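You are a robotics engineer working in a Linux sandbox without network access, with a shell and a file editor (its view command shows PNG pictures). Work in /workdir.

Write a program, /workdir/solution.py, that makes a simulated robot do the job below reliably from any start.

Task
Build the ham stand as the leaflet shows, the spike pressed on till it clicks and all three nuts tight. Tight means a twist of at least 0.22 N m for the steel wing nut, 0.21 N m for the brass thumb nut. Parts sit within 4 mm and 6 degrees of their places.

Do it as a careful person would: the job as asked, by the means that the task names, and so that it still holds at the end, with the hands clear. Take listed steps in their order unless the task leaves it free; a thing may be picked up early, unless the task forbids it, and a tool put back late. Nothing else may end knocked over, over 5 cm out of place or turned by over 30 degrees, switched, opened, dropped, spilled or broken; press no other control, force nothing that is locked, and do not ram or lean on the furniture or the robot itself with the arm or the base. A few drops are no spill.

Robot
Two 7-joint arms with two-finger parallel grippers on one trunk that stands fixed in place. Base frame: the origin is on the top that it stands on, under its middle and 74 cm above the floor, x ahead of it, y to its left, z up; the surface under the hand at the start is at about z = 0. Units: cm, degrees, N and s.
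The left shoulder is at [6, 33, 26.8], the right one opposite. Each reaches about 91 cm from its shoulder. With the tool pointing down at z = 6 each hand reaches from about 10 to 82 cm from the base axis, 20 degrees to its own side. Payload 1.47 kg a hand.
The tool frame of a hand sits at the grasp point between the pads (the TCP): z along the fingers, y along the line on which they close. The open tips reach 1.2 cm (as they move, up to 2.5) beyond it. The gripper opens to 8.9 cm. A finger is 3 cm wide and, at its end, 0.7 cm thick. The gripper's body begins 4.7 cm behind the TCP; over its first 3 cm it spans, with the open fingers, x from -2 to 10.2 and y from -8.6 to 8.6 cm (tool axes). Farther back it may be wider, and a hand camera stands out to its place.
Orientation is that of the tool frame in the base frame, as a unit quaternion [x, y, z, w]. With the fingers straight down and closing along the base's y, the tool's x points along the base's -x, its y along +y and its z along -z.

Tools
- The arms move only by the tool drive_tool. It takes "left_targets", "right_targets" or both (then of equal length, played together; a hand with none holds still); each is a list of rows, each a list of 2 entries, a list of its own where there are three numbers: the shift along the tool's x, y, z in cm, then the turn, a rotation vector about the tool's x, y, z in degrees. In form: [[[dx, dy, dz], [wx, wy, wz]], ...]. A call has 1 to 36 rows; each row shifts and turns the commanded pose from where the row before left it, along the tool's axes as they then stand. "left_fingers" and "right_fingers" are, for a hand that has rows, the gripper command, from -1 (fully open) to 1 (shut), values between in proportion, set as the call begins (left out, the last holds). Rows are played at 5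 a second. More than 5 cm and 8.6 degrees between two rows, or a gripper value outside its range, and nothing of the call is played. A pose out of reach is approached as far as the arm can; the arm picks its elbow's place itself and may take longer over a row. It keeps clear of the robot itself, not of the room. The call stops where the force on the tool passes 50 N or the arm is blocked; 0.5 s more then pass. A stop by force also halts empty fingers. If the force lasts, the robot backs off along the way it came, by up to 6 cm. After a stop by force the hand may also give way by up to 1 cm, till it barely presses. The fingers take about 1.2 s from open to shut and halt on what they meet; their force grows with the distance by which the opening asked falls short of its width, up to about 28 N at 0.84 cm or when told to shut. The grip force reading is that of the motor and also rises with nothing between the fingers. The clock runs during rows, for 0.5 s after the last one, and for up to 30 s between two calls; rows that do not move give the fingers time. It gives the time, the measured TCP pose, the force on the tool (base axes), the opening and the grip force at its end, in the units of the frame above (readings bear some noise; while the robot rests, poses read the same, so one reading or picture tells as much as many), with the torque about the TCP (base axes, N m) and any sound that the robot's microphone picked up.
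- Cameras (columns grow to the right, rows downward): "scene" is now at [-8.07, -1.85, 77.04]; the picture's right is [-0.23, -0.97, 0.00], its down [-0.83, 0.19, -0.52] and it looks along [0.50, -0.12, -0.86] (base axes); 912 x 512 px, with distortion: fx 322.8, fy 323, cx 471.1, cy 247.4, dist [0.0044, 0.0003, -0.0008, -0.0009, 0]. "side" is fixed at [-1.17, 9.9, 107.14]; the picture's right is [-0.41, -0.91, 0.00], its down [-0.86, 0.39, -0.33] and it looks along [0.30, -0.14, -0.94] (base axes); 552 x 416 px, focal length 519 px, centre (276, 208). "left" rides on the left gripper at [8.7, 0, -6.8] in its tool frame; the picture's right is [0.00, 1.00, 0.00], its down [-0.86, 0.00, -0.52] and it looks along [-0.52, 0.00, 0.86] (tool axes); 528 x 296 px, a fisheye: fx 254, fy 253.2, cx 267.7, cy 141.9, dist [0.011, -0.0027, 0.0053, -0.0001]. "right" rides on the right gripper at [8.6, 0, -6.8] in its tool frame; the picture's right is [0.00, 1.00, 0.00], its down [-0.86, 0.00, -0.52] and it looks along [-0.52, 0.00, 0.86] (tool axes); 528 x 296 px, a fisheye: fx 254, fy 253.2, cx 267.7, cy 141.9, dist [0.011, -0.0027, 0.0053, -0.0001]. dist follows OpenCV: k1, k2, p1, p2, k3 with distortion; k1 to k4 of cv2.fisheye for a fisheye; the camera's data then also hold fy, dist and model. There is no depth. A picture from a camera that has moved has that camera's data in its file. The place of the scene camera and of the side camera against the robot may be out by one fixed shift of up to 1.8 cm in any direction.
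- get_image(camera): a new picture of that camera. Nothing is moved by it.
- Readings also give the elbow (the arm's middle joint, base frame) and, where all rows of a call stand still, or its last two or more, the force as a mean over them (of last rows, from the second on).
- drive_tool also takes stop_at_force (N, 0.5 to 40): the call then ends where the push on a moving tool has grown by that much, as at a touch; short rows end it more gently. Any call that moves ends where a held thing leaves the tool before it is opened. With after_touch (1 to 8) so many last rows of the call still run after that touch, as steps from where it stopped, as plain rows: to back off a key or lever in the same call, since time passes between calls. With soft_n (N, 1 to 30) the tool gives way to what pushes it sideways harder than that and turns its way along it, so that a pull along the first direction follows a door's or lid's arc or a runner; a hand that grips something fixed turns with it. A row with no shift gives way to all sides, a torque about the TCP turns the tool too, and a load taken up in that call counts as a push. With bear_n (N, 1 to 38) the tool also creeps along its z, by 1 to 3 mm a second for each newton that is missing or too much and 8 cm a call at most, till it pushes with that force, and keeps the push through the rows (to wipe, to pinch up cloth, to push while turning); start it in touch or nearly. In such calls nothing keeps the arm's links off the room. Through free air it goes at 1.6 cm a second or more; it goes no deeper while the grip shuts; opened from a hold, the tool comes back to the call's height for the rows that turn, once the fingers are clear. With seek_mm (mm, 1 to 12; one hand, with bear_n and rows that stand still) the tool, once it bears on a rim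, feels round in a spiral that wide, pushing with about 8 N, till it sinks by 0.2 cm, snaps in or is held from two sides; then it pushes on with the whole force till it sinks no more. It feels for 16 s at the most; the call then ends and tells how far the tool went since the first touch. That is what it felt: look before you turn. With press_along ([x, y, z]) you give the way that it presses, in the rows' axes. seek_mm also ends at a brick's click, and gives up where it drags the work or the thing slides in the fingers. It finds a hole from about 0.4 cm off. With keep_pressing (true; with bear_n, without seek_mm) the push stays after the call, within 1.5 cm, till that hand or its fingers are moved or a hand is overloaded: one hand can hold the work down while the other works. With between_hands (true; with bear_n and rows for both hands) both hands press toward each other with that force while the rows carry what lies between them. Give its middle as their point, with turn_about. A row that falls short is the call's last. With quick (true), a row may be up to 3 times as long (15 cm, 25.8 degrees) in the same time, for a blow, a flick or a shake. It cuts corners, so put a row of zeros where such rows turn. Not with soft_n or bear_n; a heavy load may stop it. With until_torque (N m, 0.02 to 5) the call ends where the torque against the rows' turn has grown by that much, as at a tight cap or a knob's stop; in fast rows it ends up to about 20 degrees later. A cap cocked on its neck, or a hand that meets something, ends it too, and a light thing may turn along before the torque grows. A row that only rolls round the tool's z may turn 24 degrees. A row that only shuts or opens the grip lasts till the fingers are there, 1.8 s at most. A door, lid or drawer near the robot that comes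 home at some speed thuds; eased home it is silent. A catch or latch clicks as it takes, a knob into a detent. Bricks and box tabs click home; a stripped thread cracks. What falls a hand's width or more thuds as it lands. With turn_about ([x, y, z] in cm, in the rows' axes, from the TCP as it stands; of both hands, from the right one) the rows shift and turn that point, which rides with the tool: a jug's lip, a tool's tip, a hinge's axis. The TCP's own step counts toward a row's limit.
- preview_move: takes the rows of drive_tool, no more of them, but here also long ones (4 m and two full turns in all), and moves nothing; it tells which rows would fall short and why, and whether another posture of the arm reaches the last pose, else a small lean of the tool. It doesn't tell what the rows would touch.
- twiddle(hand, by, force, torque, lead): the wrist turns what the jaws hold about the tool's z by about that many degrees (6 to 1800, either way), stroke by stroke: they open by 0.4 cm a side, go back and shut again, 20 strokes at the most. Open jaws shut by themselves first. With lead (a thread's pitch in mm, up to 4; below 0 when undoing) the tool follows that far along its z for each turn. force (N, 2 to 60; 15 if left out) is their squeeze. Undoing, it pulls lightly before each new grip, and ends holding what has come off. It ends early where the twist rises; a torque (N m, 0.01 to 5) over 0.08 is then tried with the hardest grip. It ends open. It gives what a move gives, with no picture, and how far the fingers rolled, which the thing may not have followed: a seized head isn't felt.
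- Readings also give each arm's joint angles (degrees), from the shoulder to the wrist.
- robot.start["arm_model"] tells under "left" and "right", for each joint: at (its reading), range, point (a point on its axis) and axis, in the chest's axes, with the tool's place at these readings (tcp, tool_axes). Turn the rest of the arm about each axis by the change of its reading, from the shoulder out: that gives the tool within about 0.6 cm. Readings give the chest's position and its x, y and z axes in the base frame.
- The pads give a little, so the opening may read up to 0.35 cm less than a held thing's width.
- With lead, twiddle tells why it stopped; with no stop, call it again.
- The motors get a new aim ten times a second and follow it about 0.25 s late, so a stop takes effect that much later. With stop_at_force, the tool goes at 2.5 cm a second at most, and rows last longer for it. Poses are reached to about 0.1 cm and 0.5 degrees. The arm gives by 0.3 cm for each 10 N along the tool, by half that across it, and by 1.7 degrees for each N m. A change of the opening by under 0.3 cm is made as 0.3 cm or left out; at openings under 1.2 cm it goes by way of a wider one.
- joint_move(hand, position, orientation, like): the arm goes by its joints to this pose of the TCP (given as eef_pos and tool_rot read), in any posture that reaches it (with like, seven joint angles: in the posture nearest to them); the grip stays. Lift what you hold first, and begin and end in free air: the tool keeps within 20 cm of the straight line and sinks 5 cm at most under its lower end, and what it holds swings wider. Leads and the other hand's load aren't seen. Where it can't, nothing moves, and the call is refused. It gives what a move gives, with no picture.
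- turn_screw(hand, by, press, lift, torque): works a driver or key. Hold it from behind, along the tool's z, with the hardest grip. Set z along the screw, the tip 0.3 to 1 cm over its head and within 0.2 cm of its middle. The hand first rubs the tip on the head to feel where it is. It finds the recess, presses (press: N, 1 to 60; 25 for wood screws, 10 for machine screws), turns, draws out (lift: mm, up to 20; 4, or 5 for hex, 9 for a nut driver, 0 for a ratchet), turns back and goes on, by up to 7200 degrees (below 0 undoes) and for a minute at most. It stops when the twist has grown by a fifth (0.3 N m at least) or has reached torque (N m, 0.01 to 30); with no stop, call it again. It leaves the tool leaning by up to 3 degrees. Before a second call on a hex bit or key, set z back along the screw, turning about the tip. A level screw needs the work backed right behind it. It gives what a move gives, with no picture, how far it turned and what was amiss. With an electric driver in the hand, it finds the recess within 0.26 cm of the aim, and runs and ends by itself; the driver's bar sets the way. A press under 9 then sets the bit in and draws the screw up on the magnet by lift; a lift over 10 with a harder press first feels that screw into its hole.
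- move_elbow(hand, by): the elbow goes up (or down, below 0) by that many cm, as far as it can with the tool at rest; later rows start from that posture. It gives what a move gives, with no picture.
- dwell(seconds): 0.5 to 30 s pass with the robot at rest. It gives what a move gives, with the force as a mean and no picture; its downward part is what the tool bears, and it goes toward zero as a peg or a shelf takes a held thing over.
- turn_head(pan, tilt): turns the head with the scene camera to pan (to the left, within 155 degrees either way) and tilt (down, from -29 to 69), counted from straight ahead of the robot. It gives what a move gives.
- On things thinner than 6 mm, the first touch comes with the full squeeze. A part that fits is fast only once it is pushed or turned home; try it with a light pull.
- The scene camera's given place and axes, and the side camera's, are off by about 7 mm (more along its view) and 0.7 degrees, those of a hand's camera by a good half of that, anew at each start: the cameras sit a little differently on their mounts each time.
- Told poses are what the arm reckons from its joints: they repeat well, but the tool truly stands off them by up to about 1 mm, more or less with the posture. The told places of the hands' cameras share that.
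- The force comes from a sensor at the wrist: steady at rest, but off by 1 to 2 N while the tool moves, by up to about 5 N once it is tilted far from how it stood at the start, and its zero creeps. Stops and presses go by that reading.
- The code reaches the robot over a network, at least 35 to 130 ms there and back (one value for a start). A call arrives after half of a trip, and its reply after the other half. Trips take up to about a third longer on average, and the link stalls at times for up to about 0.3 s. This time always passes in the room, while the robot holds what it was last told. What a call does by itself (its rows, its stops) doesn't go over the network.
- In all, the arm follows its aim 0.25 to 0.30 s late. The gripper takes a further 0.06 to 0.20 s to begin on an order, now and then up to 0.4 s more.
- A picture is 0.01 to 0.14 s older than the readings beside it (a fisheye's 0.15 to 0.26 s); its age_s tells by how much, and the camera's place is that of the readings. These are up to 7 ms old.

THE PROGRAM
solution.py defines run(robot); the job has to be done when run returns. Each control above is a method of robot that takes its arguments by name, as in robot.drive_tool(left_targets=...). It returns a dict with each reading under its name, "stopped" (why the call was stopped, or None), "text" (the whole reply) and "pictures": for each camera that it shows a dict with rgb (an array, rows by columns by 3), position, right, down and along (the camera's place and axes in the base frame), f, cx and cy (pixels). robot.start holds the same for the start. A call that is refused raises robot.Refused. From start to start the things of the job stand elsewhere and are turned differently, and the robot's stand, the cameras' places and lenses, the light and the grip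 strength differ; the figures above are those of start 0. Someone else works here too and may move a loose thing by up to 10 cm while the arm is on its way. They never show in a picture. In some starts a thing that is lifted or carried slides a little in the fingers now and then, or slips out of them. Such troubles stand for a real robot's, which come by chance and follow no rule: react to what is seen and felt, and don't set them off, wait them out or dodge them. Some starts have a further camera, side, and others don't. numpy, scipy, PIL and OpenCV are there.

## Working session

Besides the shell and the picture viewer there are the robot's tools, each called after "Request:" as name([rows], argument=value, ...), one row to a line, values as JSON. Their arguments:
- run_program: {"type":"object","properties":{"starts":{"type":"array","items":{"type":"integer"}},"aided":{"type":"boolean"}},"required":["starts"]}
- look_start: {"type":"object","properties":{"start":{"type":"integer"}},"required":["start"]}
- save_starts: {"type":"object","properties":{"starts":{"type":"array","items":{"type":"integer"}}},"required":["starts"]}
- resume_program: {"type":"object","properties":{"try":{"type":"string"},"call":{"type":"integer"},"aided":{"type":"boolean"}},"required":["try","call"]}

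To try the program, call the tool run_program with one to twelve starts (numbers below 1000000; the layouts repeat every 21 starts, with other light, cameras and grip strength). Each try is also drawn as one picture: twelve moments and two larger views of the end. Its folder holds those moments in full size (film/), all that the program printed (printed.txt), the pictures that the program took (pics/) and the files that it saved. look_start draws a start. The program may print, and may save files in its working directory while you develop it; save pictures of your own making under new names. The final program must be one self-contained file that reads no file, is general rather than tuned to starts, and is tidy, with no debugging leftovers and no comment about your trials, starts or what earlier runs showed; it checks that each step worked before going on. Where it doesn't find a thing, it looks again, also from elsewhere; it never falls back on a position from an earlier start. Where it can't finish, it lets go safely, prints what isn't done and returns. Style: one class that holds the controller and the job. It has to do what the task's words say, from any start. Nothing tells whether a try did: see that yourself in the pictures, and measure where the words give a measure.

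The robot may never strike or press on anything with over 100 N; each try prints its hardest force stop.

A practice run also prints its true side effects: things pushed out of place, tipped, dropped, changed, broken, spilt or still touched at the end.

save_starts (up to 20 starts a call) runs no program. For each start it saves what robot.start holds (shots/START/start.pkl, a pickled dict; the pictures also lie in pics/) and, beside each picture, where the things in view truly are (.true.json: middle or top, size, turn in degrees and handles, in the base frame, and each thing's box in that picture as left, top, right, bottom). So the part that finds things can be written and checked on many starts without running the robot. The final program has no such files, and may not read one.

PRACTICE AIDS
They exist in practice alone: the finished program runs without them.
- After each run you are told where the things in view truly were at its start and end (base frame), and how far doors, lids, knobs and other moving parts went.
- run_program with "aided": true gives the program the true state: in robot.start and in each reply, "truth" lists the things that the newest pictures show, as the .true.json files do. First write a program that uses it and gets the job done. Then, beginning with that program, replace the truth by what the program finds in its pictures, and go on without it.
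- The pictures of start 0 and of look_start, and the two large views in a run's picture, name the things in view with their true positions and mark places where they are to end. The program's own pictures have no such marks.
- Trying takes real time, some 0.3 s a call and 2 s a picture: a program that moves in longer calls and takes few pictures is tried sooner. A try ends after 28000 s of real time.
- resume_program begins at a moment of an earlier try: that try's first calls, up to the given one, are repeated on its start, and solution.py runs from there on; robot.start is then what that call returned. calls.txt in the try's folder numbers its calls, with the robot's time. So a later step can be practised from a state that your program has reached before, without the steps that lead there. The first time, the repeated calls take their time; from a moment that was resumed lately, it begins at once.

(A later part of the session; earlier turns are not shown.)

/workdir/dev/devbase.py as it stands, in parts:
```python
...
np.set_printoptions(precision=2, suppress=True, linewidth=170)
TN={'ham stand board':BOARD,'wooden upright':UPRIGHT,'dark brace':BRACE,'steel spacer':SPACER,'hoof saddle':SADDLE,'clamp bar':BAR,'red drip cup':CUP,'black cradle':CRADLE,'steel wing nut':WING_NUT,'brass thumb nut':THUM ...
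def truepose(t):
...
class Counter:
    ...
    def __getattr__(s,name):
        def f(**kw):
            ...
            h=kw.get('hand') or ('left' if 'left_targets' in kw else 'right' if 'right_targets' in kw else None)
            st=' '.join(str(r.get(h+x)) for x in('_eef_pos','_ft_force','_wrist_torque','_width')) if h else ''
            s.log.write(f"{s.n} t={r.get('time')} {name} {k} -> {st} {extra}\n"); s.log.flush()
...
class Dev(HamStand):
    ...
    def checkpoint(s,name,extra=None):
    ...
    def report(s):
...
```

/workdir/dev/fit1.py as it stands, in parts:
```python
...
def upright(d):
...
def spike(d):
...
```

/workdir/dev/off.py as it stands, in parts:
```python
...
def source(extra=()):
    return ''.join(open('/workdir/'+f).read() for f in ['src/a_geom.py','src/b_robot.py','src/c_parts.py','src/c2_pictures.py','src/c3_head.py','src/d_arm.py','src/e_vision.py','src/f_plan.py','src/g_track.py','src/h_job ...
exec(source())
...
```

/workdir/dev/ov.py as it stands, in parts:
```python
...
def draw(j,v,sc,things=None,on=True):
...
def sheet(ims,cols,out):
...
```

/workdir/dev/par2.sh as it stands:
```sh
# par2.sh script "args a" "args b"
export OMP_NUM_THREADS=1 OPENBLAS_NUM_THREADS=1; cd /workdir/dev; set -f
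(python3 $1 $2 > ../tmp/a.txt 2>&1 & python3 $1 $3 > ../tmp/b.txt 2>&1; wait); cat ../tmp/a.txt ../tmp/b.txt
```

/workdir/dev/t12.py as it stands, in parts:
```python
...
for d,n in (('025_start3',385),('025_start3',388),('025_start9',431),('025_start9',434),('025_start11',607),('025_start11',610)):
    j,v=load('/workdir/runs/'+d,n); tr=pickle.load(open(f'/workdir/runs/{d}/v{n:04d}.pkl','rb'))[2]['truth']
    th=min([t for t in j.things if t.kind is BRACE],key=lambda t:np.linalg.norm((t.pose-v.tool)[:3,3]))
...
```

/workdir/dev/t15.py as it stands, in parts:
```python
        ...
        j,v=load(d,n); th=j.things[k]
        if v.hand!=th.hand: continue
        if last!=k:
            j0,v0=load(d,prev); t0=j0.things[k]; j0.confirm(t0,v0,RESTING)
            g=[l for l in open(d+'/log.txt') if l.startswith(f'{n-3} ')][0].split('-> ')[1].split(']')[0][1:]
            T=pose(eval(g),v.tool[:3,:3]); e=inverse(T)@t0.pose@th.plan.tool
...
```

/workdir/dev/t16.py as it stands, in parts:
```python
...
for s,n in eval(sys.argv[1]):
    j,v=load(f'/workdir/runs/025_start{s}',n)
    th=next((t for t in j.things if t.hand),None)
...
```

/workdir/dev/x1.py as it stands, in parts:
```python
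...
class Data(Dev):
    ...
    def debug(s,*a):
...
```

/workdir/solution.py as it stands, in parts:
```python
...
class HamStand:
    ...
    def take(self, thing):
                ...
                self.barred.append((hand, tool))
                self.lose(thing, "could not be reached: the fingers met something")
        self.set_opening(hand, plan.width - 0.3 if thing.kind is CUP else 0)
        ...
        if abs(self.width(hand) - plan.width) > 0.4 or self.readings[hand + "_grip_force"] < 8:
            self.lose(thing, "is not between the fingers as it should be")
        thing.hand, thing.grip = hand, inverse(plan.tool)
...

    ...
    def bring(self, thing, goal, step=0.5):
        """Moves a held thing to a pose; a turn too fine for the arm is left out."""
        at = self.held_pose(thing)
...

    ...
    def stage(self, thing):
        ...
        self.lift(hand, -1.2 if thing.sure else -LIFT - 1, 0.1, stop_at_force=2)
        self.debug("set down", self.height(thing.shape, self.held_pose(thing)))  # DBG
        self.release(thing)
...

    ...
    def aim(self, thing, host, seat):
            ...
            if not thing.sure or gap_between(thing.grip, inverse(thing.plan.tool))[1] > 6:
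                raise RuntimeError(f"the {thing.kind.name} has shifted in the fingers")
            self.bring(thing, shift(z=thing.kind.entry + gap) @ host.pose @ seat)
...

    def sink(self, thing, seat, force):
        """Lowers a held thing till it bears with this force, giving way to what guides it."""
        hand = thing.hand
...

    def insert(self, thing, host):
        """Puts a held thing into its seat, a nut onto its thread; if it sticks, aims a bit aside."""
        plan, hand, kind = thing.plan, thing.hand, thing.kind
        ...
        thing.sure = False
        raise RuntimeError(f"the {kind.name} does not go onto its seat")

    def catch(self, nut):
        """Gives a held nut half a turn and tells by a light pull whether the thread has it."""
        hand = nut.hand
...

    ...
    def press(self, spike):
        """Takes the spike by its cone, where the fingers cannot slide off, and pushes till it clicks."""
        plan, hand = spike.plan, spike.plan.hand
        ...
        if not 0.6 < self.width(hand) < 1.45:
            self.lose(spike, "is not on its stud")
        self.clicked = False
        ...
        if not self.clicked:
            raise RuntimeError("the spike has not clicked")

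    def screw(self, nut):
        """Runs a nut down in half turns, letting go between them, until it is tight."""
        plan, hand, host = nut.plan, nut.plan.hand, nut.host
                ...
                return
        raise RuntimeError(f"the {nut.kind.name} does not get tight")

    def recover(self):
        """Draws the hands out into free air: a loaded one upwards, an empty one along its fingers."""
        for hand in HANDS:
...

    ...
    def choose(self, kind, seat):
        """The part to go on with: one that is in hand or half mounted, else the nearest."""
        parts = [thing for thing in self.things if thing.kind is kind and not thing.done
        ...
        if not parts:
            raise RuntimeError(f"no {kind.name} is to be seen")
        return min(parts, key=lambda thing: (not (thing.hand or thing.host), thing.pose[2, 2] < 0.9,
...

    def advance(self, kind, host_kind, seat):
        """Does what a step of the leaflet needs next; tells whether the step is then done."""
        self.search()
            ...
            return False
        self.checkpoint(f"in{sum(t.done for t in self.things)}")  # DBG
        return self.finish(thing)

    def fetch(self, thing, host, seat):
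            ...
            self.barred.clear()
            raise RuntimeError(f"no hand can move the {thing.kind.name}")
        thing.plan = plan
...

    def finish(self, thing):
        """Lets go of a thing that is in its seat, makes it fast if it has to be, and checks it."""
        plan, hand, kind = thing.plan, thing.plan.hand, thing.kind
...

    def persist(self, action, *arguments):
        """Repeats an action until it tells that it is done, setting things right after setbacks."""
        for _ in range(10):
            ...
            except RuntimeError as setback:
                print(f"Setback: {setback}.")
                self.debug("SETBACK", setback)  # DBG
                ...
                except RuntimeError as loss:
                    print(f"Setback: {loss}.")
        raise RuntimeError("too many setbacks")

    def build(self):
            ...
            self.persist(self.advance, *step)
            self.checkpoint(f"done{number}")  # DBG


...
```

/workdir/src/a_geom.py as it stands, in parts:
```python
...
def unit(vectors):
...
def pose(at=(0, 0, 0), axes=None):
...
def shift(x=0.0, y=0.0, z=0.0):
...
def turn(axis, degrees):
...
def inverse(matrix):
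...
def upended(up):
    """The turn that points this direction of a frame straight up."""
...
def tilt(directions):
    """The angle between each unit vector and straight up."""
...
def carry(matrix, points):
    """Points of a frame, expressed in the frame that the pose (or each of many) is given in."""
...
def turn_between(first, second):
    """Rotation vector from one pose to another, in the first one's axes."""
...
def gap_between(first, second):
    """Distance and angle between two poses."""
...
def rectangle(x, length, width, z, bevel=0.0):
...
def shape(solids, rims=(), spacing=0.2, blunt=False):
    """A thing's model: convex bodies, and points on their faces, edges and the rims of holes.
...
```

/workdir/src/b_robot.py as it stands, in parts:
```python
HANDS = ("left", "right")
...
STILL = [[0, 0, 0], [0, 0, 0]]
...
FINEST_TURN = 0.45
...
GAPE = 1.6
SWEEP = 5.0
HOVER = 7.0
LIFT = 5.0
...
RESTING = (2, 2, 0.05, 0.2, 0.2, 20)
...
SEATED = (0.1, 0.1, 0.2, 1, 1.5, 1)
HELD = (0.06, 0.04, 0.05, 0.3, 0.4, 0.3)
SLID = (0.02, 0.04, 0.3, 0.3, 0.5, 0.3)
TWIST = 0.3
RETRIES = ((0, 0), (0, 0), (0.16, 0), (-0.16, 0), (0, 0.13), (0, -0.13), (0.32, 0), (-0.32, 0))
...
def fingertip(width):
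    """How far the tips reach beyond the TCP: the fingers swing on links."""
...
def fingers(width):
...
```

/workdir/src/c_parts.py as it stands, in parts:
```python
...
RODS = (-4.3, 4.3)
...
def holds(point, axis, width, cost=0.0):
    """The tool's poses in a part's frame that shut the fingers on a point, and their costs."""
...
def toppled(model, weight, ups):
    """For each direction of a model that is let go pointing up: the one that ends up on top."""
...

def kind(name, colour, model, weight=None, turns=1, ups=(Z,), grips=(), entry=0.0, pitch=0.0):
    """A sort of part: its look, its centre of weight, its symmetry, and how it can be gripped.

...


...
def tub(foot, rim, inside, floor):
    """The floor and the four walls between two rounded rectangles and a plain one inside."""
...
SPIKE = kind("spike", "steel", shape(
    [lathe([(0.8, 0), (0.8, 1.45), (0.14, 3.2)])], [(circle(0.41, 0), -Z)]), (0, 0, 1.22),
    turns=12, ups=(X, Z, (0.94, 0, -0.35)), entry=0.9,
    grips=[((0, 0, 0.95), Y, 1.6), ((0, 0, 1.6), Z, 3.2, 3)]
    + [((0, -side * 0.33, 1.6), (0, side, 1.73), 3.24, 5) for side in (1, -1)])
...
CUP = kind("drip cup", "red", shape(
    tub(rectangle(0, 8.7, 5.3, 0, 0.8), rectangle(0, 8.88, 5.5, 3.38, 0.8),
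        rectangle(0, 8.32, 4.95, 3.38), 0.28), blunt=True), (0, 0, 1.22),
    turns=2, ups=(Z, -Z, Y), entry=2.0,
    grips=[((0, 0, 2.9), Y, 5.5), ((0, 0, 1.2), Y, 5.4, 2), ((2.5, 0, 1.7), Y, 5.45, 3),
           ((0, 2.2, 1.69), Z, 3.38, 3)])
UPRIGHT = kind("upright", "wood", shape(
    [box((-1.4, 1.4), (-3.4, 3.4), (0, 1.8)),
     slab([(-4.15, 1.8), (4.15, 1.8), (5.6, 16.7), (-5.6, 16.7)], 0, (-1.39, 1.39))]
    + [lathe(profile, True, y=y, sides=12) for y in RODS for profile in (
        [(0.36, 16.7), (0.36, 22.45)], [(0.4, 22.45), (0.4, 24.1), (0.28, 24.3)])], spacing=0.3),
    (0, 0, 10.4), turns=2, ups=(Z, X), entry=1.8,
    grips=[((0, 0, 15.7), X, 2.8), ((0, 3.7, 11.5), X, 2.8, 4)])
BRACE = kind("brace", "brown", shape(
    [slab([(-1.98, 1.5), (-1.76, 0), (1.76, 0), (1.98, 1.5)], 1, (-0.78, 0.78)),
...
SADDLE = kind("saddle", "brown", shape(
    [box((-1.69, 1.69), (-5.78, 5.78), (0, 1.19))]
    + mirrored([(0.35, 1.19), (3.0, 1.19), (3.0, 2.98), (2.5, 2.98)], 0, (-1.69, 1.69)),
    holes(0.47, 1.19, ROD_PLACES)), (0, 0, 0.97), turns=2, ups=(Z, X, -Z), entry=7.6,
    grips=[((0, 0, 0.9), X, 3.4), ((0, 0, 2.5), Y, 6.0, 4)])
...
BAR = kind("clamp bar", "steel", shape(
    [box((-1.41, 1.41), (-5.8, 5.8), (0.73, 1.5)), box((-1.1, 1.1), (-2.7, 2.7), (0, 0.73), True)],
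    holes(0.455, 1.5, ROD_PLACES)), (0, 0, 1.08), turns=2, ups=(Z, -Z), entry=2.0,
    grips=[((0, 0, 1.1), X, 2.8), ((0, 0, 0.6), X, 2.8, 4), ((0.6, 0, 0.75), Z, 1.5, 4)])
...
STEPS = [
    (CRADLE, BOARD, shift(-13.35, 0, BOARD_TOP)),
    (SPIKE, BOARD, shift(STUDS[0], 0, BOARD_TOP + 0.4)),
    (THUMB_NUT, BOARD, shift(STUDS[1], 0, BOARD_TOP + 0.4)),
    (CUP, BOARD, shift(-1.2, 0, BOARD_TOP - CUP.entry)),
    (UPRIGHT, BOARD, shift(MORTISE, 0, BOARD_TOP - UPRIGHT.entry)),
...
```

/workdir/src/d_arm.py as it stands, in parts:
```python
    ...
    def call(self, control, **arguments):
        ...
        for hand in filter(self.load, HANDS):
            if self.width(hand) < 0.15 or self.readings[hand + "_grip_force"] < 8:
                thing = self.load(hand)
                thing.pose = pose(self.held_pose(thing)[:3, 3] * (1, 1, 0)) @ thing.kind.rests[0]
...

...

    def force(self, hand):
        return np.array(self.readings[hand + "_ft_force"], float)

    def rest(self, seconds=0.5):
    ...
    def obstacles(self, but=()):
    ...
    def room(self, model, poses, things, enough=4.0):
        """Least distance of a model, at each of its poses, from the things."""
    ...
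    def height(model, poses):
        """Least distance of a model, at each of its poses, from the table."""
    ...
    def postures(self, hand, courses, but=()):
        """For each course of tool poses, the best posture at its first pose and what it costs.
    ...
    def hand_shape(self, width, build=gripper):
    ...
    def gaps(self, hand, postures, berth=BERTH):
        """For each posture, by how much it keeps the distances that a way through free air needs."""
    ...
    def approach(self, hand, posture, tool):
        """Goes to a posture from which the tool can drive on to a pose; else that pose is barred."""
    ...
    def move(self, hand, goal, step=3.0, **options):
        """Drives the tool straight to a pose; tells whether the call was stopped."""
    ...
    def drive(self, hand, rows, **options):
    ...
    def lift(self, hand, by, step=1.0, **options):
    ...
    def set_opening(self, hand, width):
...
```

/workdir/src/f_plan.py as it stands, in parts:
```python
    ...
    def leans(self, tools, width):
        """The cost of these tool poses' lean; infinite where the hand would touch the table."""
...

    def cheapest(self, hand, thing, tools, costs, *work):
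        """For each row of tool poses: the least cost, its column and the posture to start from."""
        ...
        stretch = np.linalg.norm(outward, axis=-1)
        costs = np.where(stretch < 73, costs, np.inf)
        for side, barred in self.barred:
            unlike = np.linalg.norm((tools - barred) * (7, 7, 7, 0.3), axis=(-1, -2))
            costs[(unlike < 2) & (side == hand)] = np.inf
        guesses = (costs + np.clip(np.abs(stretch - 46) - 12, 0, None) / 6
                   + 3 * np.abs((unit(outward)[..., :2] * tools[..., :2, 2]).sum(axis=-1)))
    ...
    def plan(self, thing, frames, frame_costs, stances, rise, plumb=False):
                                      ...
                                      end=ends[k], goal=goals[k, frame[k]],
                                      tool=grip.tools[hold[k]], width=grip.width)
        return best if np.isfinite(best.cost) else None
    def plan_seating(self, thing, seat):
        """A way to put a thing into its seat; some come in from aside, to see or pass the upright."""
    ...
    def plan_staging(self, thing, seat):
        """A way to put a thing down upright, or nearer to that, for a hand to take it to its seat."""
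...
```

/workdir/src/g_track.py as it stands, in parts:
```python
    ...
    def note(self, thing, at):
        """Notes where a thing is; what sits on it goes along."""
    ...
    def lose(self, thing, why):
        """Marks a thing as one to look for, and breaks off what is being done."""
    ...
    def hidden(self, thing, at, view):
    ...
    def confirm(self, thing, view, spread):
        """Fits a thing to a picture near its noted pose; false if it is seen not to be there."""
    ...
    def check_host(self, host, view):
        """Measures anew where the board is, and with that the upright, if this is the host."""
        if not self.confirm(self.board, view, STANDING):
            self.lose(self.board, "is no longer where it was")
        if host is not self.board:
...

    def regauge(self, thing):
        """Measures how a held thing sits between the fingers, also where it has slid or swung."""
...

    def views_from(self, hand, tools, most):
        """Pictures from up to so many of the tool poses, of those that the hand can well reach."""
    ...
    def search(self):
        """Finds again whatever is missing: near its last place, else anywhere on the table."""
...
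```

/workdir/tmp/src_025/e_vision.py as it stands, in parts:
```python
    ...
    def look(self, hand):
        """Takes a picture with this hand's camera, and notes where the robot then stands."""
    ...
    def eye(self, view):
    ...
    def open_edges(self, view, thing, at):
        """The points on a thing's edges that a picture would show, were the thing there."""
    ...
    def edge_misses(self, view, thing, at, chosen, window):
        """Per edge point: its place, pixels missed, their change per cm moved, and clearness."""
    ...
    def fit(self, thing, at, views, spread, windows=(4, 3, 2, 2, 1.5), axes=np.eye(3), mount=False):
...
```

```bash
cd /workdir; cat > src/h_job.py <<'EOF'

    # ------------------------------------------------------------------ handling

    def grasp(self, thing):
        """Grips a thing, looking on the way down whether it is still there."""
        plan, hand = thing.plan, thing.plan.hand
        self.set_opening(hand, plan.width + GAPE)
        self.approach(hand, plan.start, plan.pick)
        thing.pose = plan.pick @ inverse(plan.tool)
        for back, step in ((3, 2.0), (0, 0.5)):
            if not self.confirm(thing, self.look(hand), RESTING):
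                self.lose(thing, "is no longer where it was")
            tool = thing.pose @ plan.tool
            if self.move(hand, tool @ shift(z=-back), step, stop_at_force=6):
                self.barred.append((hand, tool))
                self.lose(thing, "could not be reached: the fingers met something")
        off = inverse(self.tool(hand)) @ tool
        self.set_opening(hand, plan.width - 0.3 if thing.kind is CUP else 0)
        self.debug("gripped", self.width(hand), plan.width, self.readings[hand + "_grip_force"], self.force(hand))  # DBG
        if self.is_empty(hand):
            self.barred.append((hand, tool))
            self.lose(thing, "is not between the fingers")
        thing.hand = hand
        thing.anchor = thing.grip = (shift(off[0, 3], 0, off[2, 3])
                                     @ turn(Y, turn_between(np.eye(4), off)[1]) @ inverse(plan.tool))

    def take(self, thing):
        """Grips and lifts a thing; one that is stuck on a rod has to come right off it."""
        self.grasp(thing)
        hand = thing.hand
        if self.lift(hand, LIFT + thing.kind.entry * (thing.pose[2, 3] > 15), stop_at_force=14):
            self.barred.append((hand, thing.plan.pick))
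            self.release(thing)
            self.lose(thing, "does not come away")
        self.regauge(thing)

    def held_pose(self, thing):
        return self.tool(thing.hand) @ thing.grip

    def has_shifted(self, thing):
        return gap_between(thing.grip, inverse(thing.plan.tool))[1] > 6

    def bring(self, thing, goal, step=0.5):
        """Moves a held thing to a pose; a turn too fine for the arm is left out."""
        at = self.held_pose(thing)
        if gap_between(at, goal)[1] < FINEST_TURN:
            goal = pose(goal[:3, 3], at[:3, :3])
        return self.move(thing.hand, goal @ inverse(thing.grip), step, stop_at_force=8)

    def wind(self, hand, axle, angle, step=5.0, **options):
        """Turns the hand clockwise about a frame's z; tells whether the call was stopped."""
        local, rows = inverse(self.tool(hand)) @ axle, int(np.ceil(abs(angle) / step - 0.01))
        return self.drive(hand, [[[0, 0, 0], (-angle / rows * local[:3, 2]).tolist()]] * rows,
                          turn_about=local[:3, 3].tolist(), **options)

    def release(self, thing):
        hand = thing.hand
        thing.pose, thing.hand = self.held_pose(thing), None
        self.set_opening(hand, self.width(hand) + GAPE)
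        self.move(hand, self.tool(hand) @ shift(z=-HOVER), 1.5)

    def leave(self, thing):
        """Lets go of a thing that touches the table, and looks how it has come to rest."""
        hand = thing.hand
        self.release(thing)
        thing.pose = settled(thing.kind, thing.pose)
        thing.sure &= self.confirm(thing, self.look(hand), RESTING)

    def stage(self, thing):
        """Sets a held thing down on the table; by touch alone if the hold is not understood."""
        plan, hand = thing.plan, thing.hand
        self.approach(hand, plan.end, plan.goal @ plan.tool)
        self.regauge(thing)
        if self.has_shifted(thing):
            raise RuntimeError(f"the {thing.kind.name} has shifted in the fingers")
        if thing.sure:
            self.bring(thing, shift(z=0.7) @ plan.goal, 1.0)
        self.lift(hand, -1.5 if thing.sure else -LIFT - 2, 0.1, stop_at_force=2)
        self.debug("set down", self.height(thing.shape, self.held_pose(thing)))  # DBG
        self.leave(thing)

    def erect(self, upright):
        """Raises the lying upright by one of its rods, its foot staying on the table."""
        self.grasp(upright)
        foot = self.held_pose(upright) @ FOOT
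        self.wind(upright.hand, foot, -90, 2.5, stop_at_force=25)
        self.debug("erected", self.held_pose(upright)[:3, 2:].T, self.force(upright.hand))  # DBG
        self.leave(upright)

    # ------------------------------------------------------------------ mounting

    def aim(self, thing, host, seat, gap, sees_host):
        """Measures the hold and the host, and brings a held thing to this gap over its entry."""
        view = self.regauge(thing)
        if sees_host:
            self.check_host(host, view)
        if not thing.sure or self.has_shifted(thing):
            raise RuntimeError(f"the {thing.kind.name} has shifted in the fingers")
        self.bring(thing, shift(z=thing.kind.entry + gap) @ host.pose @ seat)

    def bearing(self, hand, force):
        return dict(bear_n=force, press_along=(-self.tool(hand)[2, :3]).tolist())

    def sink(self, thing, seat, force):
        """Lowers a held thing till it bears with this force, giving way to what guides it."""
        for _ in range(4):
            before = self.held_pose(thing)[2, 3]
            rows = int(np.clip(10 + 3.2 * (before - seat[2, 3]), 10, 36))
            self.drive(thing.hand, [STILL] * rows, soft_n=2, **self.bearing(thing.hand, force))
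            now = self.held_pose(thing)[2, 3]
            if now < seat[2, 3] + 0.12 or now > before - 0.1 or thing.kind.pitch:
                return

    def insert(self, thing, host):
        """Puts a held thing into its seat, a nut onto its thread; if it sticks, aims a bit aside."""
        plan, hand, kind = thing.plan, thing.hand, thing.kind
        seat = inverse(host.pose) @ plan.goal
        self.approach(hand, plan.end, plan.goal @ plan.tool)
        if kind.pitch:
            seat = seat @ turn(Z, 90)
            self.wind(hand, self.held_pose(thing), -90, 22.5)
        self.aim(thing, host, seat, 0.9, True)
        closing = unit((seat @ plan.tool)[:3, 1] * (1, 1, 0))
        for k, (across, along) in enumerate(RETRIES):
            aimed = pose(along * closing + across * np.cross(closing, Z)) @ seat
            self.aim(thing, host, aimed, 0.3, kind not in (SADDLE, BAR))
            self.debug("aimed", self.off(thing, host, seat))  # DBG
            self.sink(thing, host.pose @ seat, 4 if kind.pitch else 8 if k else 5)
            self.debug("sunk", self.off(thing, host, seat))  # DBG
            gap = (self.held_pose(thing) - host.pose @ seat)[2, 3]
            if gap < kind.entry + 0.3 and self.catch(thing) if kind.pitch else gap < 0.5:
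                thing.host, thing.seat = host, seat
                return
            self.lift(hand, kind.entry + 0.9 - (self.held_pose(thing) - host.pose @ seat)[2, 3])
        thing.sure, thing.plan.failed = False, True
        raise RuntimeError(f"the {kind.name} does not go onto its seat")

    def catch(self, nut):
        """Gives a held nut half a turn and tells by a light pull whether the thread has it."""
        hand, start = nut.hand, self.tool(nut.hand)
        self.wind(hand, self.held_pose(nut), 180, until_torque=TWIST, **self.bearing(hand, 3))
        self.rest()
        before = self.tool(hand)[2, 3]
        self.lift(hand, 0.6, 0.05, stop_at_force=4)
        self.debug("catch", before - start[2, 3], self.tool(hand)[2, 3] - before, self.force(hand))  # DBG
        if self.tool(hand)[2, 3] < before + 0.3:
            return True
        self.lift(hand, 0.6)
        self.wind(hand, self.held_pose(nut), -gap_between(start, self.tool(hand))[1], 20)
        return False

    def twist(self, hand):
        return self.readings[hand + "_wrist_torque"][2]

    def stroke(self, nut):
        """Grips a nut and gives it half a turn; tells whether it has come tight on the way.

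        Where the twist rises, the hand goes on in small steps, so as to read it at rest.
        """
        hand = nut.plan.hand
        start, idle = self.tool(hand), self.twist(hand)
        self.set_opening(hand, 0)
        if self.is_empty(hand):
            self.lose(nut, "is not on its thread")
        while True:
            left = 180 - (turn_between(start, self.tool(hand))[2] + 90) % 360 + 90
            if left < 3 or not self.wind(hand, nut.pose, left, until_torque=0.2):
                return False
            for _ in range(24):
                self.wind(hand, nut.pose, 0.6)
                self.debug("ramp", round(self.twist(hand) - idle, 2), turn_between(start, self.tool(hand))[2].round(1))  # DBG
                if self.twist(hand) - idle > TWIST:
                    return True

    def screw(self, nut):
        """Runs a nut down in half turns, letting go between them, until it is tight."""
        plan, hand, host = nut.plan, nut.plan.hand, nut.host
        start = shift(z=plan.tool[2, 3]) @ nut.seat @ pose(axes=plan.tool[:3, :3])
        for count in range(24):
            gap = max((nut.pose - host.pose @ nut.seat)[2, 3] - nut.kind.pitch / 2, 0)
            back = (turn_between(self.tool(hand), host.pose @ start)[2] - 90) % 360 - 270
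            self.drive(hand, [[[0, 0, 0], [0, 0, back / 9]]] * 9)
            if count % 3 == 0:
                self.check_host(host, self.look(hand))
            nut.pose = shift(z=gap) @ host.pose @ nut.seat
            self.move(hand, shift(z=gap) @ host.pose @ start)
            tight = self.stroke(nut)
            self.debug("stroke", count, round(gap, 2), tight, self.readings[hand + "_wrist_torque"], self.force(hand), self.width(hand))  # DBG
            self.set_opening(hand, SWEEP)
            if tight:
                return
        self.lose(nut, "does not get tight")

    def press(self, spike):
        """Takes the spike by its cone, where the fingers cannot slide off, and pushes till it clicks."""
        plan, hand = spike.plan, spike.plan.hand
        self.move(hand, spike.pose @ shift(z=2.4 + fingertip(1.0)) @ pose(axes=plan.tool[:3, :3]))
        self.set_opening(hand, 0)
        self.debug("cone", self.width(hand), self.force(hand))  # DBG
        if not 0.6 < self.width(hand) < 1.45:
            self.lose(spike, "is not on its stud")
        for force in (14, 26, 38):
            if not self.clicked:
                self.drive(hand, [STILL] * 14, soft_n=2, **self.bearing(hand, force))
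                self.debug("press", (self.tool(hand) @ shift(z=fingertip(1)) - spike.pose)[:3, 3], self.force(hand), self.width(hand), self.clicked)  # DBG
        if not self.clicked:
            self.lift(hand, -0.6, 0.05)
        self.set_opening(hand, plan.width + GAPE)
        if not self.clicked:
            self.lose(spike, "has not clicked")

    def finish(self, thing):
        """Lets go of a thing that is in its seat, makes it fast if it has to be, and checks it."""
        plan, hand, kind = thing.plan, thing.plan.hand, thing.kind
        in_hand, thing.hand = thing.hand, None
        if in_hand:
            thing.pose = self.tool(hand) @ thing.grip
        self.set_opening(hand, SWEEP if kind.pitch else plan.width + GAPE)
        if not in_hand:
            self.approach(hand, plan.end, plan.goal @ plan.tool)
            self.check_host(thing.host, self.look(hand))
        if kind.pitch:
            self.screw(thing)
        self.note(thing, thing.host.pose @ thing.seat)
        if kind is SPIKE and not self.clicked:
            self.press(thing)
        self.move(hand, self.tool(hand) @ shift(z=-HOVER), 1.5)
        if not (kind.pitch or kind is SPIKE):
            self.check_seated(thing, self.look(hand))
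        thing.done = True

    def recover(self):
        """Draws the hands out into free air: a loaded one upwards, an empty one along its fingers."""
        for hand in HANDS:
            load = self.load(hand)
            if not load and self.width(hand) < SWEEP:
                self.set_opening(hand, self.width(hand) + GAPE)
            for _ in range(4):
                if self.gaps(hand, self.joints(hand)[None])[3:].min() < -0.5:
                    tool = self.tool(hand)
                    self.move(hand, shift(z=3) @ tool if load else tool @ shift(z=-3), 1.0,
                              stop_at_force=20)
            if load:
                self.regauge(load)

    # ------------------------------------------------------------------- the job

    def choose(self, kind, seat):
        """The part to go on with: one that is in hand or half mounted, else the nearest."""
        parts = [thing for thing in self.things if thing.kind is kind and not thing.done
                 and (thing.sure or thing.hand)]
        if not parts:
            raise RuntimeError(f"no {kind.name} is to be seen")
        return min(parts, key=lambda thing: (not (thing.hand or thing.host), thing.pose[2, 2] < 0.9,
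                                             np.linalg.norm((thing.pose - seat)[:3, 3])))

    def advance(self, kind, host_kind, seat):
        """Does what a step of the leaflet needs next; tells whether the step is then done."""
        self.search()
        host = next(thing for thing in self.things if thing.kind is host_kind)
        thing = self.choose(kind, host.pose @ seat)
        if not thing.host:
            self.fetch(thing, host, host.pose @ seat)
        if thing.host:
            self.checkpoint(f"in{sum(t.done for t in self.things)}")  # DBG
            self.finish(thing)
        return thing.done

    def fetch(self, thing, host, seat):
        """Takes a thing to its seat or, if no hand can, to a better place."""
        if thing.hand:
            ready = thing.sure and not thing.plan.failed
        else:
            ready = tilt(thing.pose[:3, 2]) < 3
        flat = thing.kind is UPRIGHT and not thing.hand and abs(thing.pose[2, 0]) > 0.8
        seating = self.plan_seating(thing, seat) if ready else None
        plan = seating or (self.plan_erecting(thing) if flat else self.plan_staging(thing, seat))
        if not plan:
            self.barred.clear()
            raise RuntimeError(f"no hand can move the {thing.kind.name}")
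        thing.plan = plan
        self.debug("plan", thing.kind.name, plan.hand, bool(seating), round(plan.cost, 1), plan.width, plan.goal[:3, 3], tilt(plan.goal[:3, 2]).round())  # DBG
        if flat:
            return self.erect(thing)
        if not thing.hand:
            self.take(thing)
            if not thing.sure or self.has_shifted(thing):
                return
        if seating:
            self.insert(thing, host)
        else:
            self.stage(thing)

    def persist(self, action, *arguments):
        """Repeats an action until it tells that it is done, setting things right after setbacks."""
        for _ in range(25):
            try:
                if action(*arguments):
                    return
            except (RuntimeError, self.robot.Refused) as setback:
                print(f"Setback: {setback}.")
                self.debug("SETBACK", setback)  # DBG
                try:
                    self.recover()
                except (RuntimeError, self.robot.Refused) as loss:
                    print(f"Setback: {loss}.")
        raise RuntimeError("too many setbacks")

    def build(self):
        self.persist(self.survey)
        self.report()  # DBG
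        for number, step in enumerate(STEPS):
            self.persist(self.advance, *step)
            self.checkpoint(f"done{number}")  # DBG
EOF
python3 - <<'EOF'
def sub(f,a,b,n=1):
    s=open(f).read(); assert a in s,(f,a); open(f,'w').write(s.replace(a,b,n))
sub('src/d_arm.py','''            if self.width(hand) < 0.15 or self.readings[hand + "_grip_force"] < 8:
''','''            if self.is_empty(hand):
''')
sub('src/d_arm.py','''    def force(self, hand):''','''    def is_empty(self, hand):
        return self.width(hand) < 0.2 or self.readings[hand + "_grip_force"] < 8

    def force(self, hand):''')
sub('src/c_parts.py','''def kind(name''','''def settled(part, at):
    """Where a part comes to rest when it is let go at this pose on the table."""
    corners = carry(at, part.shape.corners)
    foot = corners[corners[:, 2] < corners[:, 2].min() + 0.05].mean(axis=0)
    up = at[:3, :3] @ toppled(part.shape, part.weight, at[None, 2, :3])[0]
    at = pose(foot) @ upended(up) @ pose(-foot) @ at
    return shift(z=-carry(at, part.shape.corners)[:, 2].min()) @ at


def kind(name''')
sub('src/c_parts.py','''BRACE = kind(''','''FOOT = shift(-1.4) @ turn(X, 90)  # its z is the edge that the lying upright is raised about
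ROD_GRIPS = [holds((0, y, 21.5), Y, 0.72) for y in RODS]
BRACE = kind(''')
sub('src/f_plan.py',"tool=grip.tools[hold[k]], width=grip.width)","tool=grip.tools[hold[k]], width=grip.width, failed=False)")
open('src/f_plan.py','a').write('''
    def plan_erecting(self, thing):
        """The best hand and hold to swing the lying upright up about its foot."""
        at = thing.pose @ turn(Z, 180 * (thing.pose[2, 0] < 0))
        arc = np.array([at @ FOOT @ turn(Z, -angle) @ inverse(FOOT) for angle in range(0, 91, 15)])
        best = Record(cost=np.inf)
        for grip in ROD_GRIPS:
            courses = arc @ grip.tools[:, None]
            costs = grip.costs + self.leans(courses, grip.width).max(axis=1)
            for tools in courses.swapaxes(0, 1):
                able = np.flatnonzero(np.isfinite(costs))
                costs[able[self.room(self.hand_shape(grip.width + GAPE), tools[able],
                                     self.obstacles([thing]), 0.6) < 0.5]] = np.inf
            chosen = np.argsort(costs)[:min(np.isfinite(costs).sum(), 300)]
            courses = np.concatenate([courses[chosen, :1] @ shift(z=-HOVER), courses[chosen],
                                      courses[chosen, -1:] @ shift(z=-HOVER)], axis=1)
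            for hand in HANDS if len(chosen) else ():
                joints, strain = self.postures(hand, courses, [thing])
                totals = costs[chosen] + strain + self.bars(hand, courses[:, 1])
                k = totals.argmin()
                if totals[k] < best.cost:
                    best = Record(cost=totals[k], hand=hand, start=joints[k], pick=courses[k, 1],
                                  goal=arc[-1], tool=grip.tools[chosen[k]], width=grip.width,
                                  failed=False)
        return best if np.isfinite(best.cost) else None
''')
sub('src/f_plan.py','''        costs = np.where(stretch < 73, costs, np.inf)
        for side, barred in self.barred:
            unlike = np.linalg.norm((tools - barred) * (7, 7, 7, 0.3), axis=(-1, -2))
            costs[(unlike < 2) & (side == hand)] = np.inf
''','''        costs = np.where(stretch < 73, costs + self.bars(hand, tools), np.inf)
''')
sub('src/f_plan.py','''    def cheapest(self''','''    def bars(self, hand, tools):
        """An infinite cost for tool poses like those at which this hand has failed."""
        costs = np.zeros(tools.shape[:-2])
        for side, barred in self.barred:
            unlike = np.linalg.norm((tools - barred) * (7, 7, 7, 0.3), axis=(-1, -2))
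            costs[(unlike < 2) & (side == hand)] = np.inf
        return costs

    def cheapest(self''')
f='src/g_track.py'
s=open(f).read()
a=s.index('    def regauge('); b=s.index('    def views_from(')
s=s[:a]+'''    def slipped(self, thing, view, at, pivot, slides, spread):
        """Fits a thing that may have slid down between the fingers or swung about a pivot there.

        Gives the share of its edges that were found and, if it is well off this pose, its own.
        """
        closing = view.tool[:3, 1]
        down = unit(closing * closing[2] - Z)
        axes = np.c_[np.cross(closing, down), closing, down]

        def trial(slide, swing):
            start = pose(slide * down + pivot) @ turn(closing, swing) @ pose(-pivot) @ at
            found, edges = self.fit(thing, start, [view], spread, (6, 4, 2, 1.5), axes)
            doubt = 0.1 * (abs((found - at)[:3, 3] @ down) > 0.17) + (swing != 0) * (
                0.1 + abs(swing) / 200)
            return edges + 0.4 * self.likeness(thing, found, view)[0] - doubt, edges, found

        trials = [trial(slide, 0) for slide in slides]
        if max(edges for _, edges, _ in trials) < 0.75:
            trials += [trial(slide, side * swing) for slide in slides[::2]
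                       for swing in (6, 13, 22, 33, 46, 60) for side in (1, -1)]
        return max(trials, key=lambda found: found[0])[1:]

    def regauge(self, thing):
        """Measures how a held thing sits between the fingers."""
        view, width = self.look(thing.hand), self.width(thing.hand)
        anchor = view.tool @ thing.anchor
        if self.hidden(thing, anchor, view):
            return view
        pad = (view.tool @ shift(z=fingertip(width) - 0.7))[:3, 3]
        edges, at = self.slipped(thing, view, anchor, pad, np.arange(-0.6, 2.2, 0.3), SLID)
        distance, angle = gap_between(at, anchor)
        if edges > 0.4 and (distance > 0.2 or angle > 3):
            thing.anchor = inverse(view.tool) @ at
        else:
            at, edges = self.fit(thing, anchor, [view], HELD, axes=view.tool[:3, :3])
        thing.sure = edges > 0.33 and abs(width - thing.plan.width) < 0.4
        thing.grip = inverse(view.tool) @ at if thing.sure else thing.anchor
        self.debug("held", thing.kind.name, f"{edges:.2f}", (inverse(view.tool) @ (at - anchor))[:3, 3], turn_between(anchor, at))  # DBG
        return view

    def check_seated(self, thing, view):
        """Makes sure that a thing that has just been let go does not stand proud of its seat."""
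        if self.hidden(thing, thing.pose, view):
            return
        middle = carry(thing.pose, thing.shape.middle[None])[0]
        edges, at = self.slipped(thing, view, thing.pose, middle, np.arange(0, -2.2, -0.35), SEATED)
        self.debug("seated", thing.kind.name, f"{edges:.2f}", (at - thing.pose)[:3, 3], turn_between(thing.pose, at))  # DBG
        if edges < 0.4 or at[2, 3] > thing.pose[2, 3] + 0.35 or tilt(at[:3, 2]) > 4.5:
            self.note(thing, at)
            self.lose(thing, "does not sit in its place")

'''+s[b:]
s=s.replace("Gives the share of its edges that were found and, if it is well off this pose, its own.","Gives the share of its edges that were found, and its pose.")
open(f,'w').write(s)
EOF
cd dev; bash par2.sh t15.py "025_start[0-3]" "025_start[4-9] 025_start1[01]" 2>&1 | cut -c1-400
```

```text
_start0 293 drip cup   [-0.25 -0.06  0.27] swing [-0. -1.  0.]
_start0 300 drip cup   [-0.3  -0.1   0.14] swing [-0. -1.  0.]
_start0 303 drip cup moved  [-0.3  -0.04  0.35] swing [ 0. -1.  0.]
_start1 331 drip cup   [-0.31 -0.04  0.18] swing [-0. -1.  0.]
_start1 337 drip cup moved  [-0.22  0.01  0.26] swing [0. 1. 0.]
_start1 340 drip cup   [-0.34  0.09  0.3 ] swing [0. 1. 0.]
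_start1 468 brace moved  [ 0.19  0.09 -0.19] swing [ 0.  0. -0.]
_start2 333 drip cup moved  [-0.23  0.02  0.42] swing [0. 1. 0.]
_start2 341 drip cup   [-0.39 -0.05  0.45] swing [0. 1. 0.]
_start2 344 drip cup   [-0.37 -0.08  0.44] swing [0. 1. 0.]
_start2 778 wing nut moved  [-0.35  0.05  0.35] swing [ 0. -0. -0.]
_start2 784 wing nut   [-0.33  0.04  0.41] swing [ 0. -0. -0.]
_start2 787 wing nut   [-0.31  0.08  0.45] swing [ 0.  0. -0.]
_start3 335 drip cup   [-0.31  0.03  0.11] swing [-0.  0.  0.]
_start3 411 brace moved  [ 0.01 -0.03 -0.07] swing [-0. -7.  0.]
cradle           12 [-0.06  0.05  0.03] [0.04 0.04 0.04] |spike            20 [-0.04  0.03  0.  ] [0.06 0.04 0.08] |brass thumb nut  12 [-0.06  0.04 -0.04] [0.04 0.05 0.05] |drip cup         12 [-0.3  -0.04  0.26] [0.08 0.06 0.13] |upright          12 [-0.04 -0.01 -0.07] [0.04 0.03 0.04] |brace            32 [0.   0.03 0.02] [0.07 0.04 0.08] |saddle           12 [ 0.01  0.02 -0.01] [0.05 0.04 0.04
saddle            9 [-0.02 -0.01 -0.04] [0.02 0.03 0.03] |spacer           21 [ 0.01 -0.03  0.03] [0.07 0.06 0.04] |clamp bar         9 [ 0.03  0.01 -0.08] [0.03 0.04 0.02] |wing nut          4 [ 0.21  0.03 -0.19] [0.2  0.06 0.22] |
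_start4 127 spike moved  [-0.06 -0.02  0.31] swing [0. 0. 0.]
_start4 332 drip cup   [-0.26  0.02  0.17] swing [-0.  1. -0.]
_start4 341 drip cup   [-0.24  0.    0.26] swing [0. 0. 0.]
_start4 397 brace moved  [ 0.04  0.06 -0.12] swing [-1. -1.  0.]
_start4 405 brace   [ 0.04 -0.04 -0.41] swing [-1. -1.  0.]
_start4 411 brace moved  [ 0.06  0.07 -0.19] swing [-0. -1. -0.]
_start5 158 spike moved  [ 0.02  0.06 -0.04] swing [ 0.  0. -0.]
_start6 178 spike moved  [-0.06  0.03 -0.14] swing [-0. -0. -0.]
_start6 441 drip cup moved  [-0.15  0.09  0.08] swing [-0. -1. -0.]
_start6 444 drip cup   [-0.2   0.08  0.25] swing [-0. -1. -0.]
_start6 475 upright moved  [-0.09 -0.02 -0.06] swing [ 0.  1. -0.]
_start6 497 brace moved  [ 0.09  0.12 -0.15] swing [ 0.  0. -0.]
_start7 129 spike moved  [0.01 0.01 0.77] swing [ 0.  0. -0.]
_start7 305 drip cup   [-0.18  0.09  0.26] swing [-0.  1. -0.]
_start7 314 drip cup moved  [-0.11  0.   -0.09] swing [0. 2. 0.]
_start8 185 spike   [ 0.28 -0.04 -0.17] swing [-0. -0.  0.]
_start8 190 spike   [-0.09 -0.06 -0.32] swing [-0. -0. -0.]
_start9 303 drip cup   [-0.31  0.08  0.18] swing [-0. -1.  1.]
_start9 312 drip cup moved  [-0.22 -0.    0.37] swing [ 0. -1.  0.]
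_start9 371 brace moved  [-0.04  0.08  0.21] swing [ 0. -0. -0.]
_start9 620 wing nut moved  [-0.06  0.01  0.3 ] swing [-0. -0. -0.]
start10 311 drip cup   [-0.47  0.07  0.08] swing [-0. -1. -0.]
start10 317 drip cup   [-0.28 -0.01  0.16] swing [ 0. -1. -0.]
start11 256 spike moved  [0.14 0.03 0.49] swing [ 0. -0. -0.]
start11 435 drip cup   [-0.35  0.08  0.12] swing [ 0. -0.  0.]
start11 441 drip cup   [-0.27 -0.02  0.16] swing [-0.  1. -0.]
start11 444 drip cup   [-0.35 -0.01  0.17] swing [ 0.  0. -0.]
start11 636 brace moved  [ 0.16 -0.   -0.04] swing [-0. -7.  0.]
start11 855 clamp bar moved  [-0.07 -0.01  0.09] swing [-0.  0. -0.]
cradle           24 [-0.03  0.03  0.01] [0.05 0.06 0.05] |spike            48 [-0.    0.01 -0.04] [0.08 0.05 0.16] |brass thumb nut  20 [-0.02  0.05  0.02] [0.05 0.05 0.04] |drip cup         19 [-0.22  0.03  0.16] [0.09 0.04 0.1 ] |upright          18 [-0.06  0.02 -0.08] [0.05 0.06 0.04] |brace            50 [ 0.05  0.02 -0.  ] [0.06 0.04 0.11] |saddle           10 [-0.04  0.03  0.01] [0.03 0.05 0
saddle            6 [0.02 0.02 0.02] [0.07 0.03 0.03] |spacer           12 [-0.05 -0.05  0.05] [0.07 0.07 0.03] |clamp bar         6 [ 0.05 -0.01 -0.07] [0.04 0.01 0.05] |wing nut          6 [ 0.08 -0.01 -0.03] [0.21 0.11 0.04] |
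```

```bash
cd /workdir/dev; cat > t18.py <<'EOF'
from ov import *
cv2.setNumThreads(1)
np.set_printoptions(precision=2,suppress=True,linewidth=170)
V=[]
for d in sorted(glob.glob('/workdir/runs/025_start*')):
    n=0;on=False
    for l in open(d+'/log.txt'):
        if not l.startswith('   #'): n=int(l.split()[0])
        elif 'confirm drip cup' in l or 'held drip cup' in l:
            try: j,v=load(d,n)
            except FileNotFoundError: continue
            tr=[u for u in pickle.load(open(f'{d}/v{n:04d}.pkl','rb'))[2]['truth'] or [] if u['name']=='red drip cup']
            th=j.things[5]; at=v.tool@th.grip if th.hand else th.pose
            if tr and np.linalg.norm(carry(at,th.shape.middle[None])[0]-tr[0]['centre'])<.7 and not th.host: V.append((j,v,at,tr[0],bool(th.hand)))
print(len(V),V[0][3])
def model(p):
    L,W,H,t,l,w,b=p
    return shape(tub(rectangle(0,l,w,0,b),rectangle(0,L,W,H,b),rectangle(0,L-2*t,W-2*t,H),.28),blunt=True)
def score(p,show=False):
    m=model(p); E=[];D=[]
    for j,v,at,tr,held in V[::2]:
        th=j.things[5]; th.shape=m
        a=pose(np.array(tr['centre'])-at[:3,2]*p[2]/2,at[:3,:3])
        if not held: a[2,3]=0
        b,e=j.fit(th,a,[v],(.06,.06,.04,.3,.3,1),(4,3,2,1.5)); 
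        c=j.open_edges(v,th,b); _,mi,_,cl=j.edge_misses(v,th,b,c,2.5)
        E.append(np.mean(np.minimum(2*cl,1)*np.exp(-mi**2/.8))); ax=np.c_[np.cross(v.tool[:3,1],-Z),v.tool[:3,1],-Z]; D.append((b-a)[:3,3]@ax)
    D=np.array(D)
    if show: print(np.array(p),round(np.mean(E),3),D.mean(0),D.std(0))
    return np.mean(E)-1.0*np.abs(D.mean(0)).sum()
p=np.array([8.88,5.5,3.38,.28,8.7,5.3,.8]); best=score(p,1)
for st in (.16,.08,.04):
    for k in list(range(7))*2:
        for s in (1,-1):
            q=p.copy(); q[k]+=s*st*(.5 if k==3 else 1); x=score(q)
            if x>best: best,p=x,q; break
    score(p,1)
EOF
OMP_NUM_THREADS=1 timeout 550 python3 t18.py
```

```text
53 {'name': 'red drip cup', 'centre': [28.4, 39.4, 1.7], 'size': [8.9, 5.5, 3.4], 'yaw': 144.0, 'tilt': 0, 'foot_top_z': [0.0, 3.4]}
[8.88 5.5  3.38 0.28 8.7  5.3  0.8 ] 0.542 [-0.11  0.04  0.05] [0.05 0.04 0.04]
[8.88 5.34 3.06 0.36 8.54 5.14 0.8 ] 0.651 [-0.04  0.   -0.04] [0.05 0.05 0.06]
[8.96 5.34 3.22 0.36 8.38 5.06 0.64] 0.679 [-0.    0.   -0.01] [0.05 0.05 0.04]
[8.96 5.3  3.22 0.38 8.38 5.02 0.64] 0.693 [-0.01 -0.   -0.  ] [0.05 0.05 0.05]
```

```bash
cd /workdir; python3 - <<'EOF'
def sub(f,a,b,n=1):
    s=open(f).read(); assert a in s,(f,a); open(f,'w').write(s.replace(a,b,n))
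sub('src/c_parts.py','''rectangle(0, 8.7, 5.3, 0, 0.8), rectangle(0, 8.88, 5.5, 3.38, 0.8),
        rectangle(0, 8.32, 4.95, 3.38), 0.28)''','''rectangle(0, 8.4, 5.04, 0, 0.65), rectangle(0, 8.96, 5.34, 3.25, 0.65),
        rectangle(0, 8.2, 4.6, 3.25), 0.28)''')
EOF
cd dev; sed -i 's/        if v.hand!=th.hand: continue/        if v.hand!=th.hand or os.environ.get("K","") not in th.kind.name: continue/' t15.py; K=cup bash par2.sh t15.py "025_start[0-3]" "025_start[4-9] 025_start1[01]" 2>&1 | cut -c1-400; python3 ov.py a.png 3 3 "(90,270,170,360)" 1 025_start7 129; python3 - <<'EOF'
from ov import *
ims=[]
for s,n in ((7,129),(11,256),(4,127),(2,778),(9,620),(4,405)):
    j,v=load(f'/workdir/runs/025_start{s}',n); im=draw(j,v,3,on=False)[:480,540:1050].copy(); cv2.putText(im,f'{s} {n}',(5,20),0,.7,(0,255,255),2); ims.append(im)
sheet(ims,3,'../tmp/a.png')
EOF
```

```text
_start0 303 drip cup moved  [-0.09 -0.05  0.13] swing [-0. -1.  0.]
drip cup         12 [-0.08 -0.03  0.09] [0.03 0.05 0.09] |

_start6 441 drip cup moved  [ 0.06  0.06 -0.18] swing [-0. -0. -0.]
drip cup         19 [-0.04  0.02  0.05] [0.07 0.05 0.08] |
```

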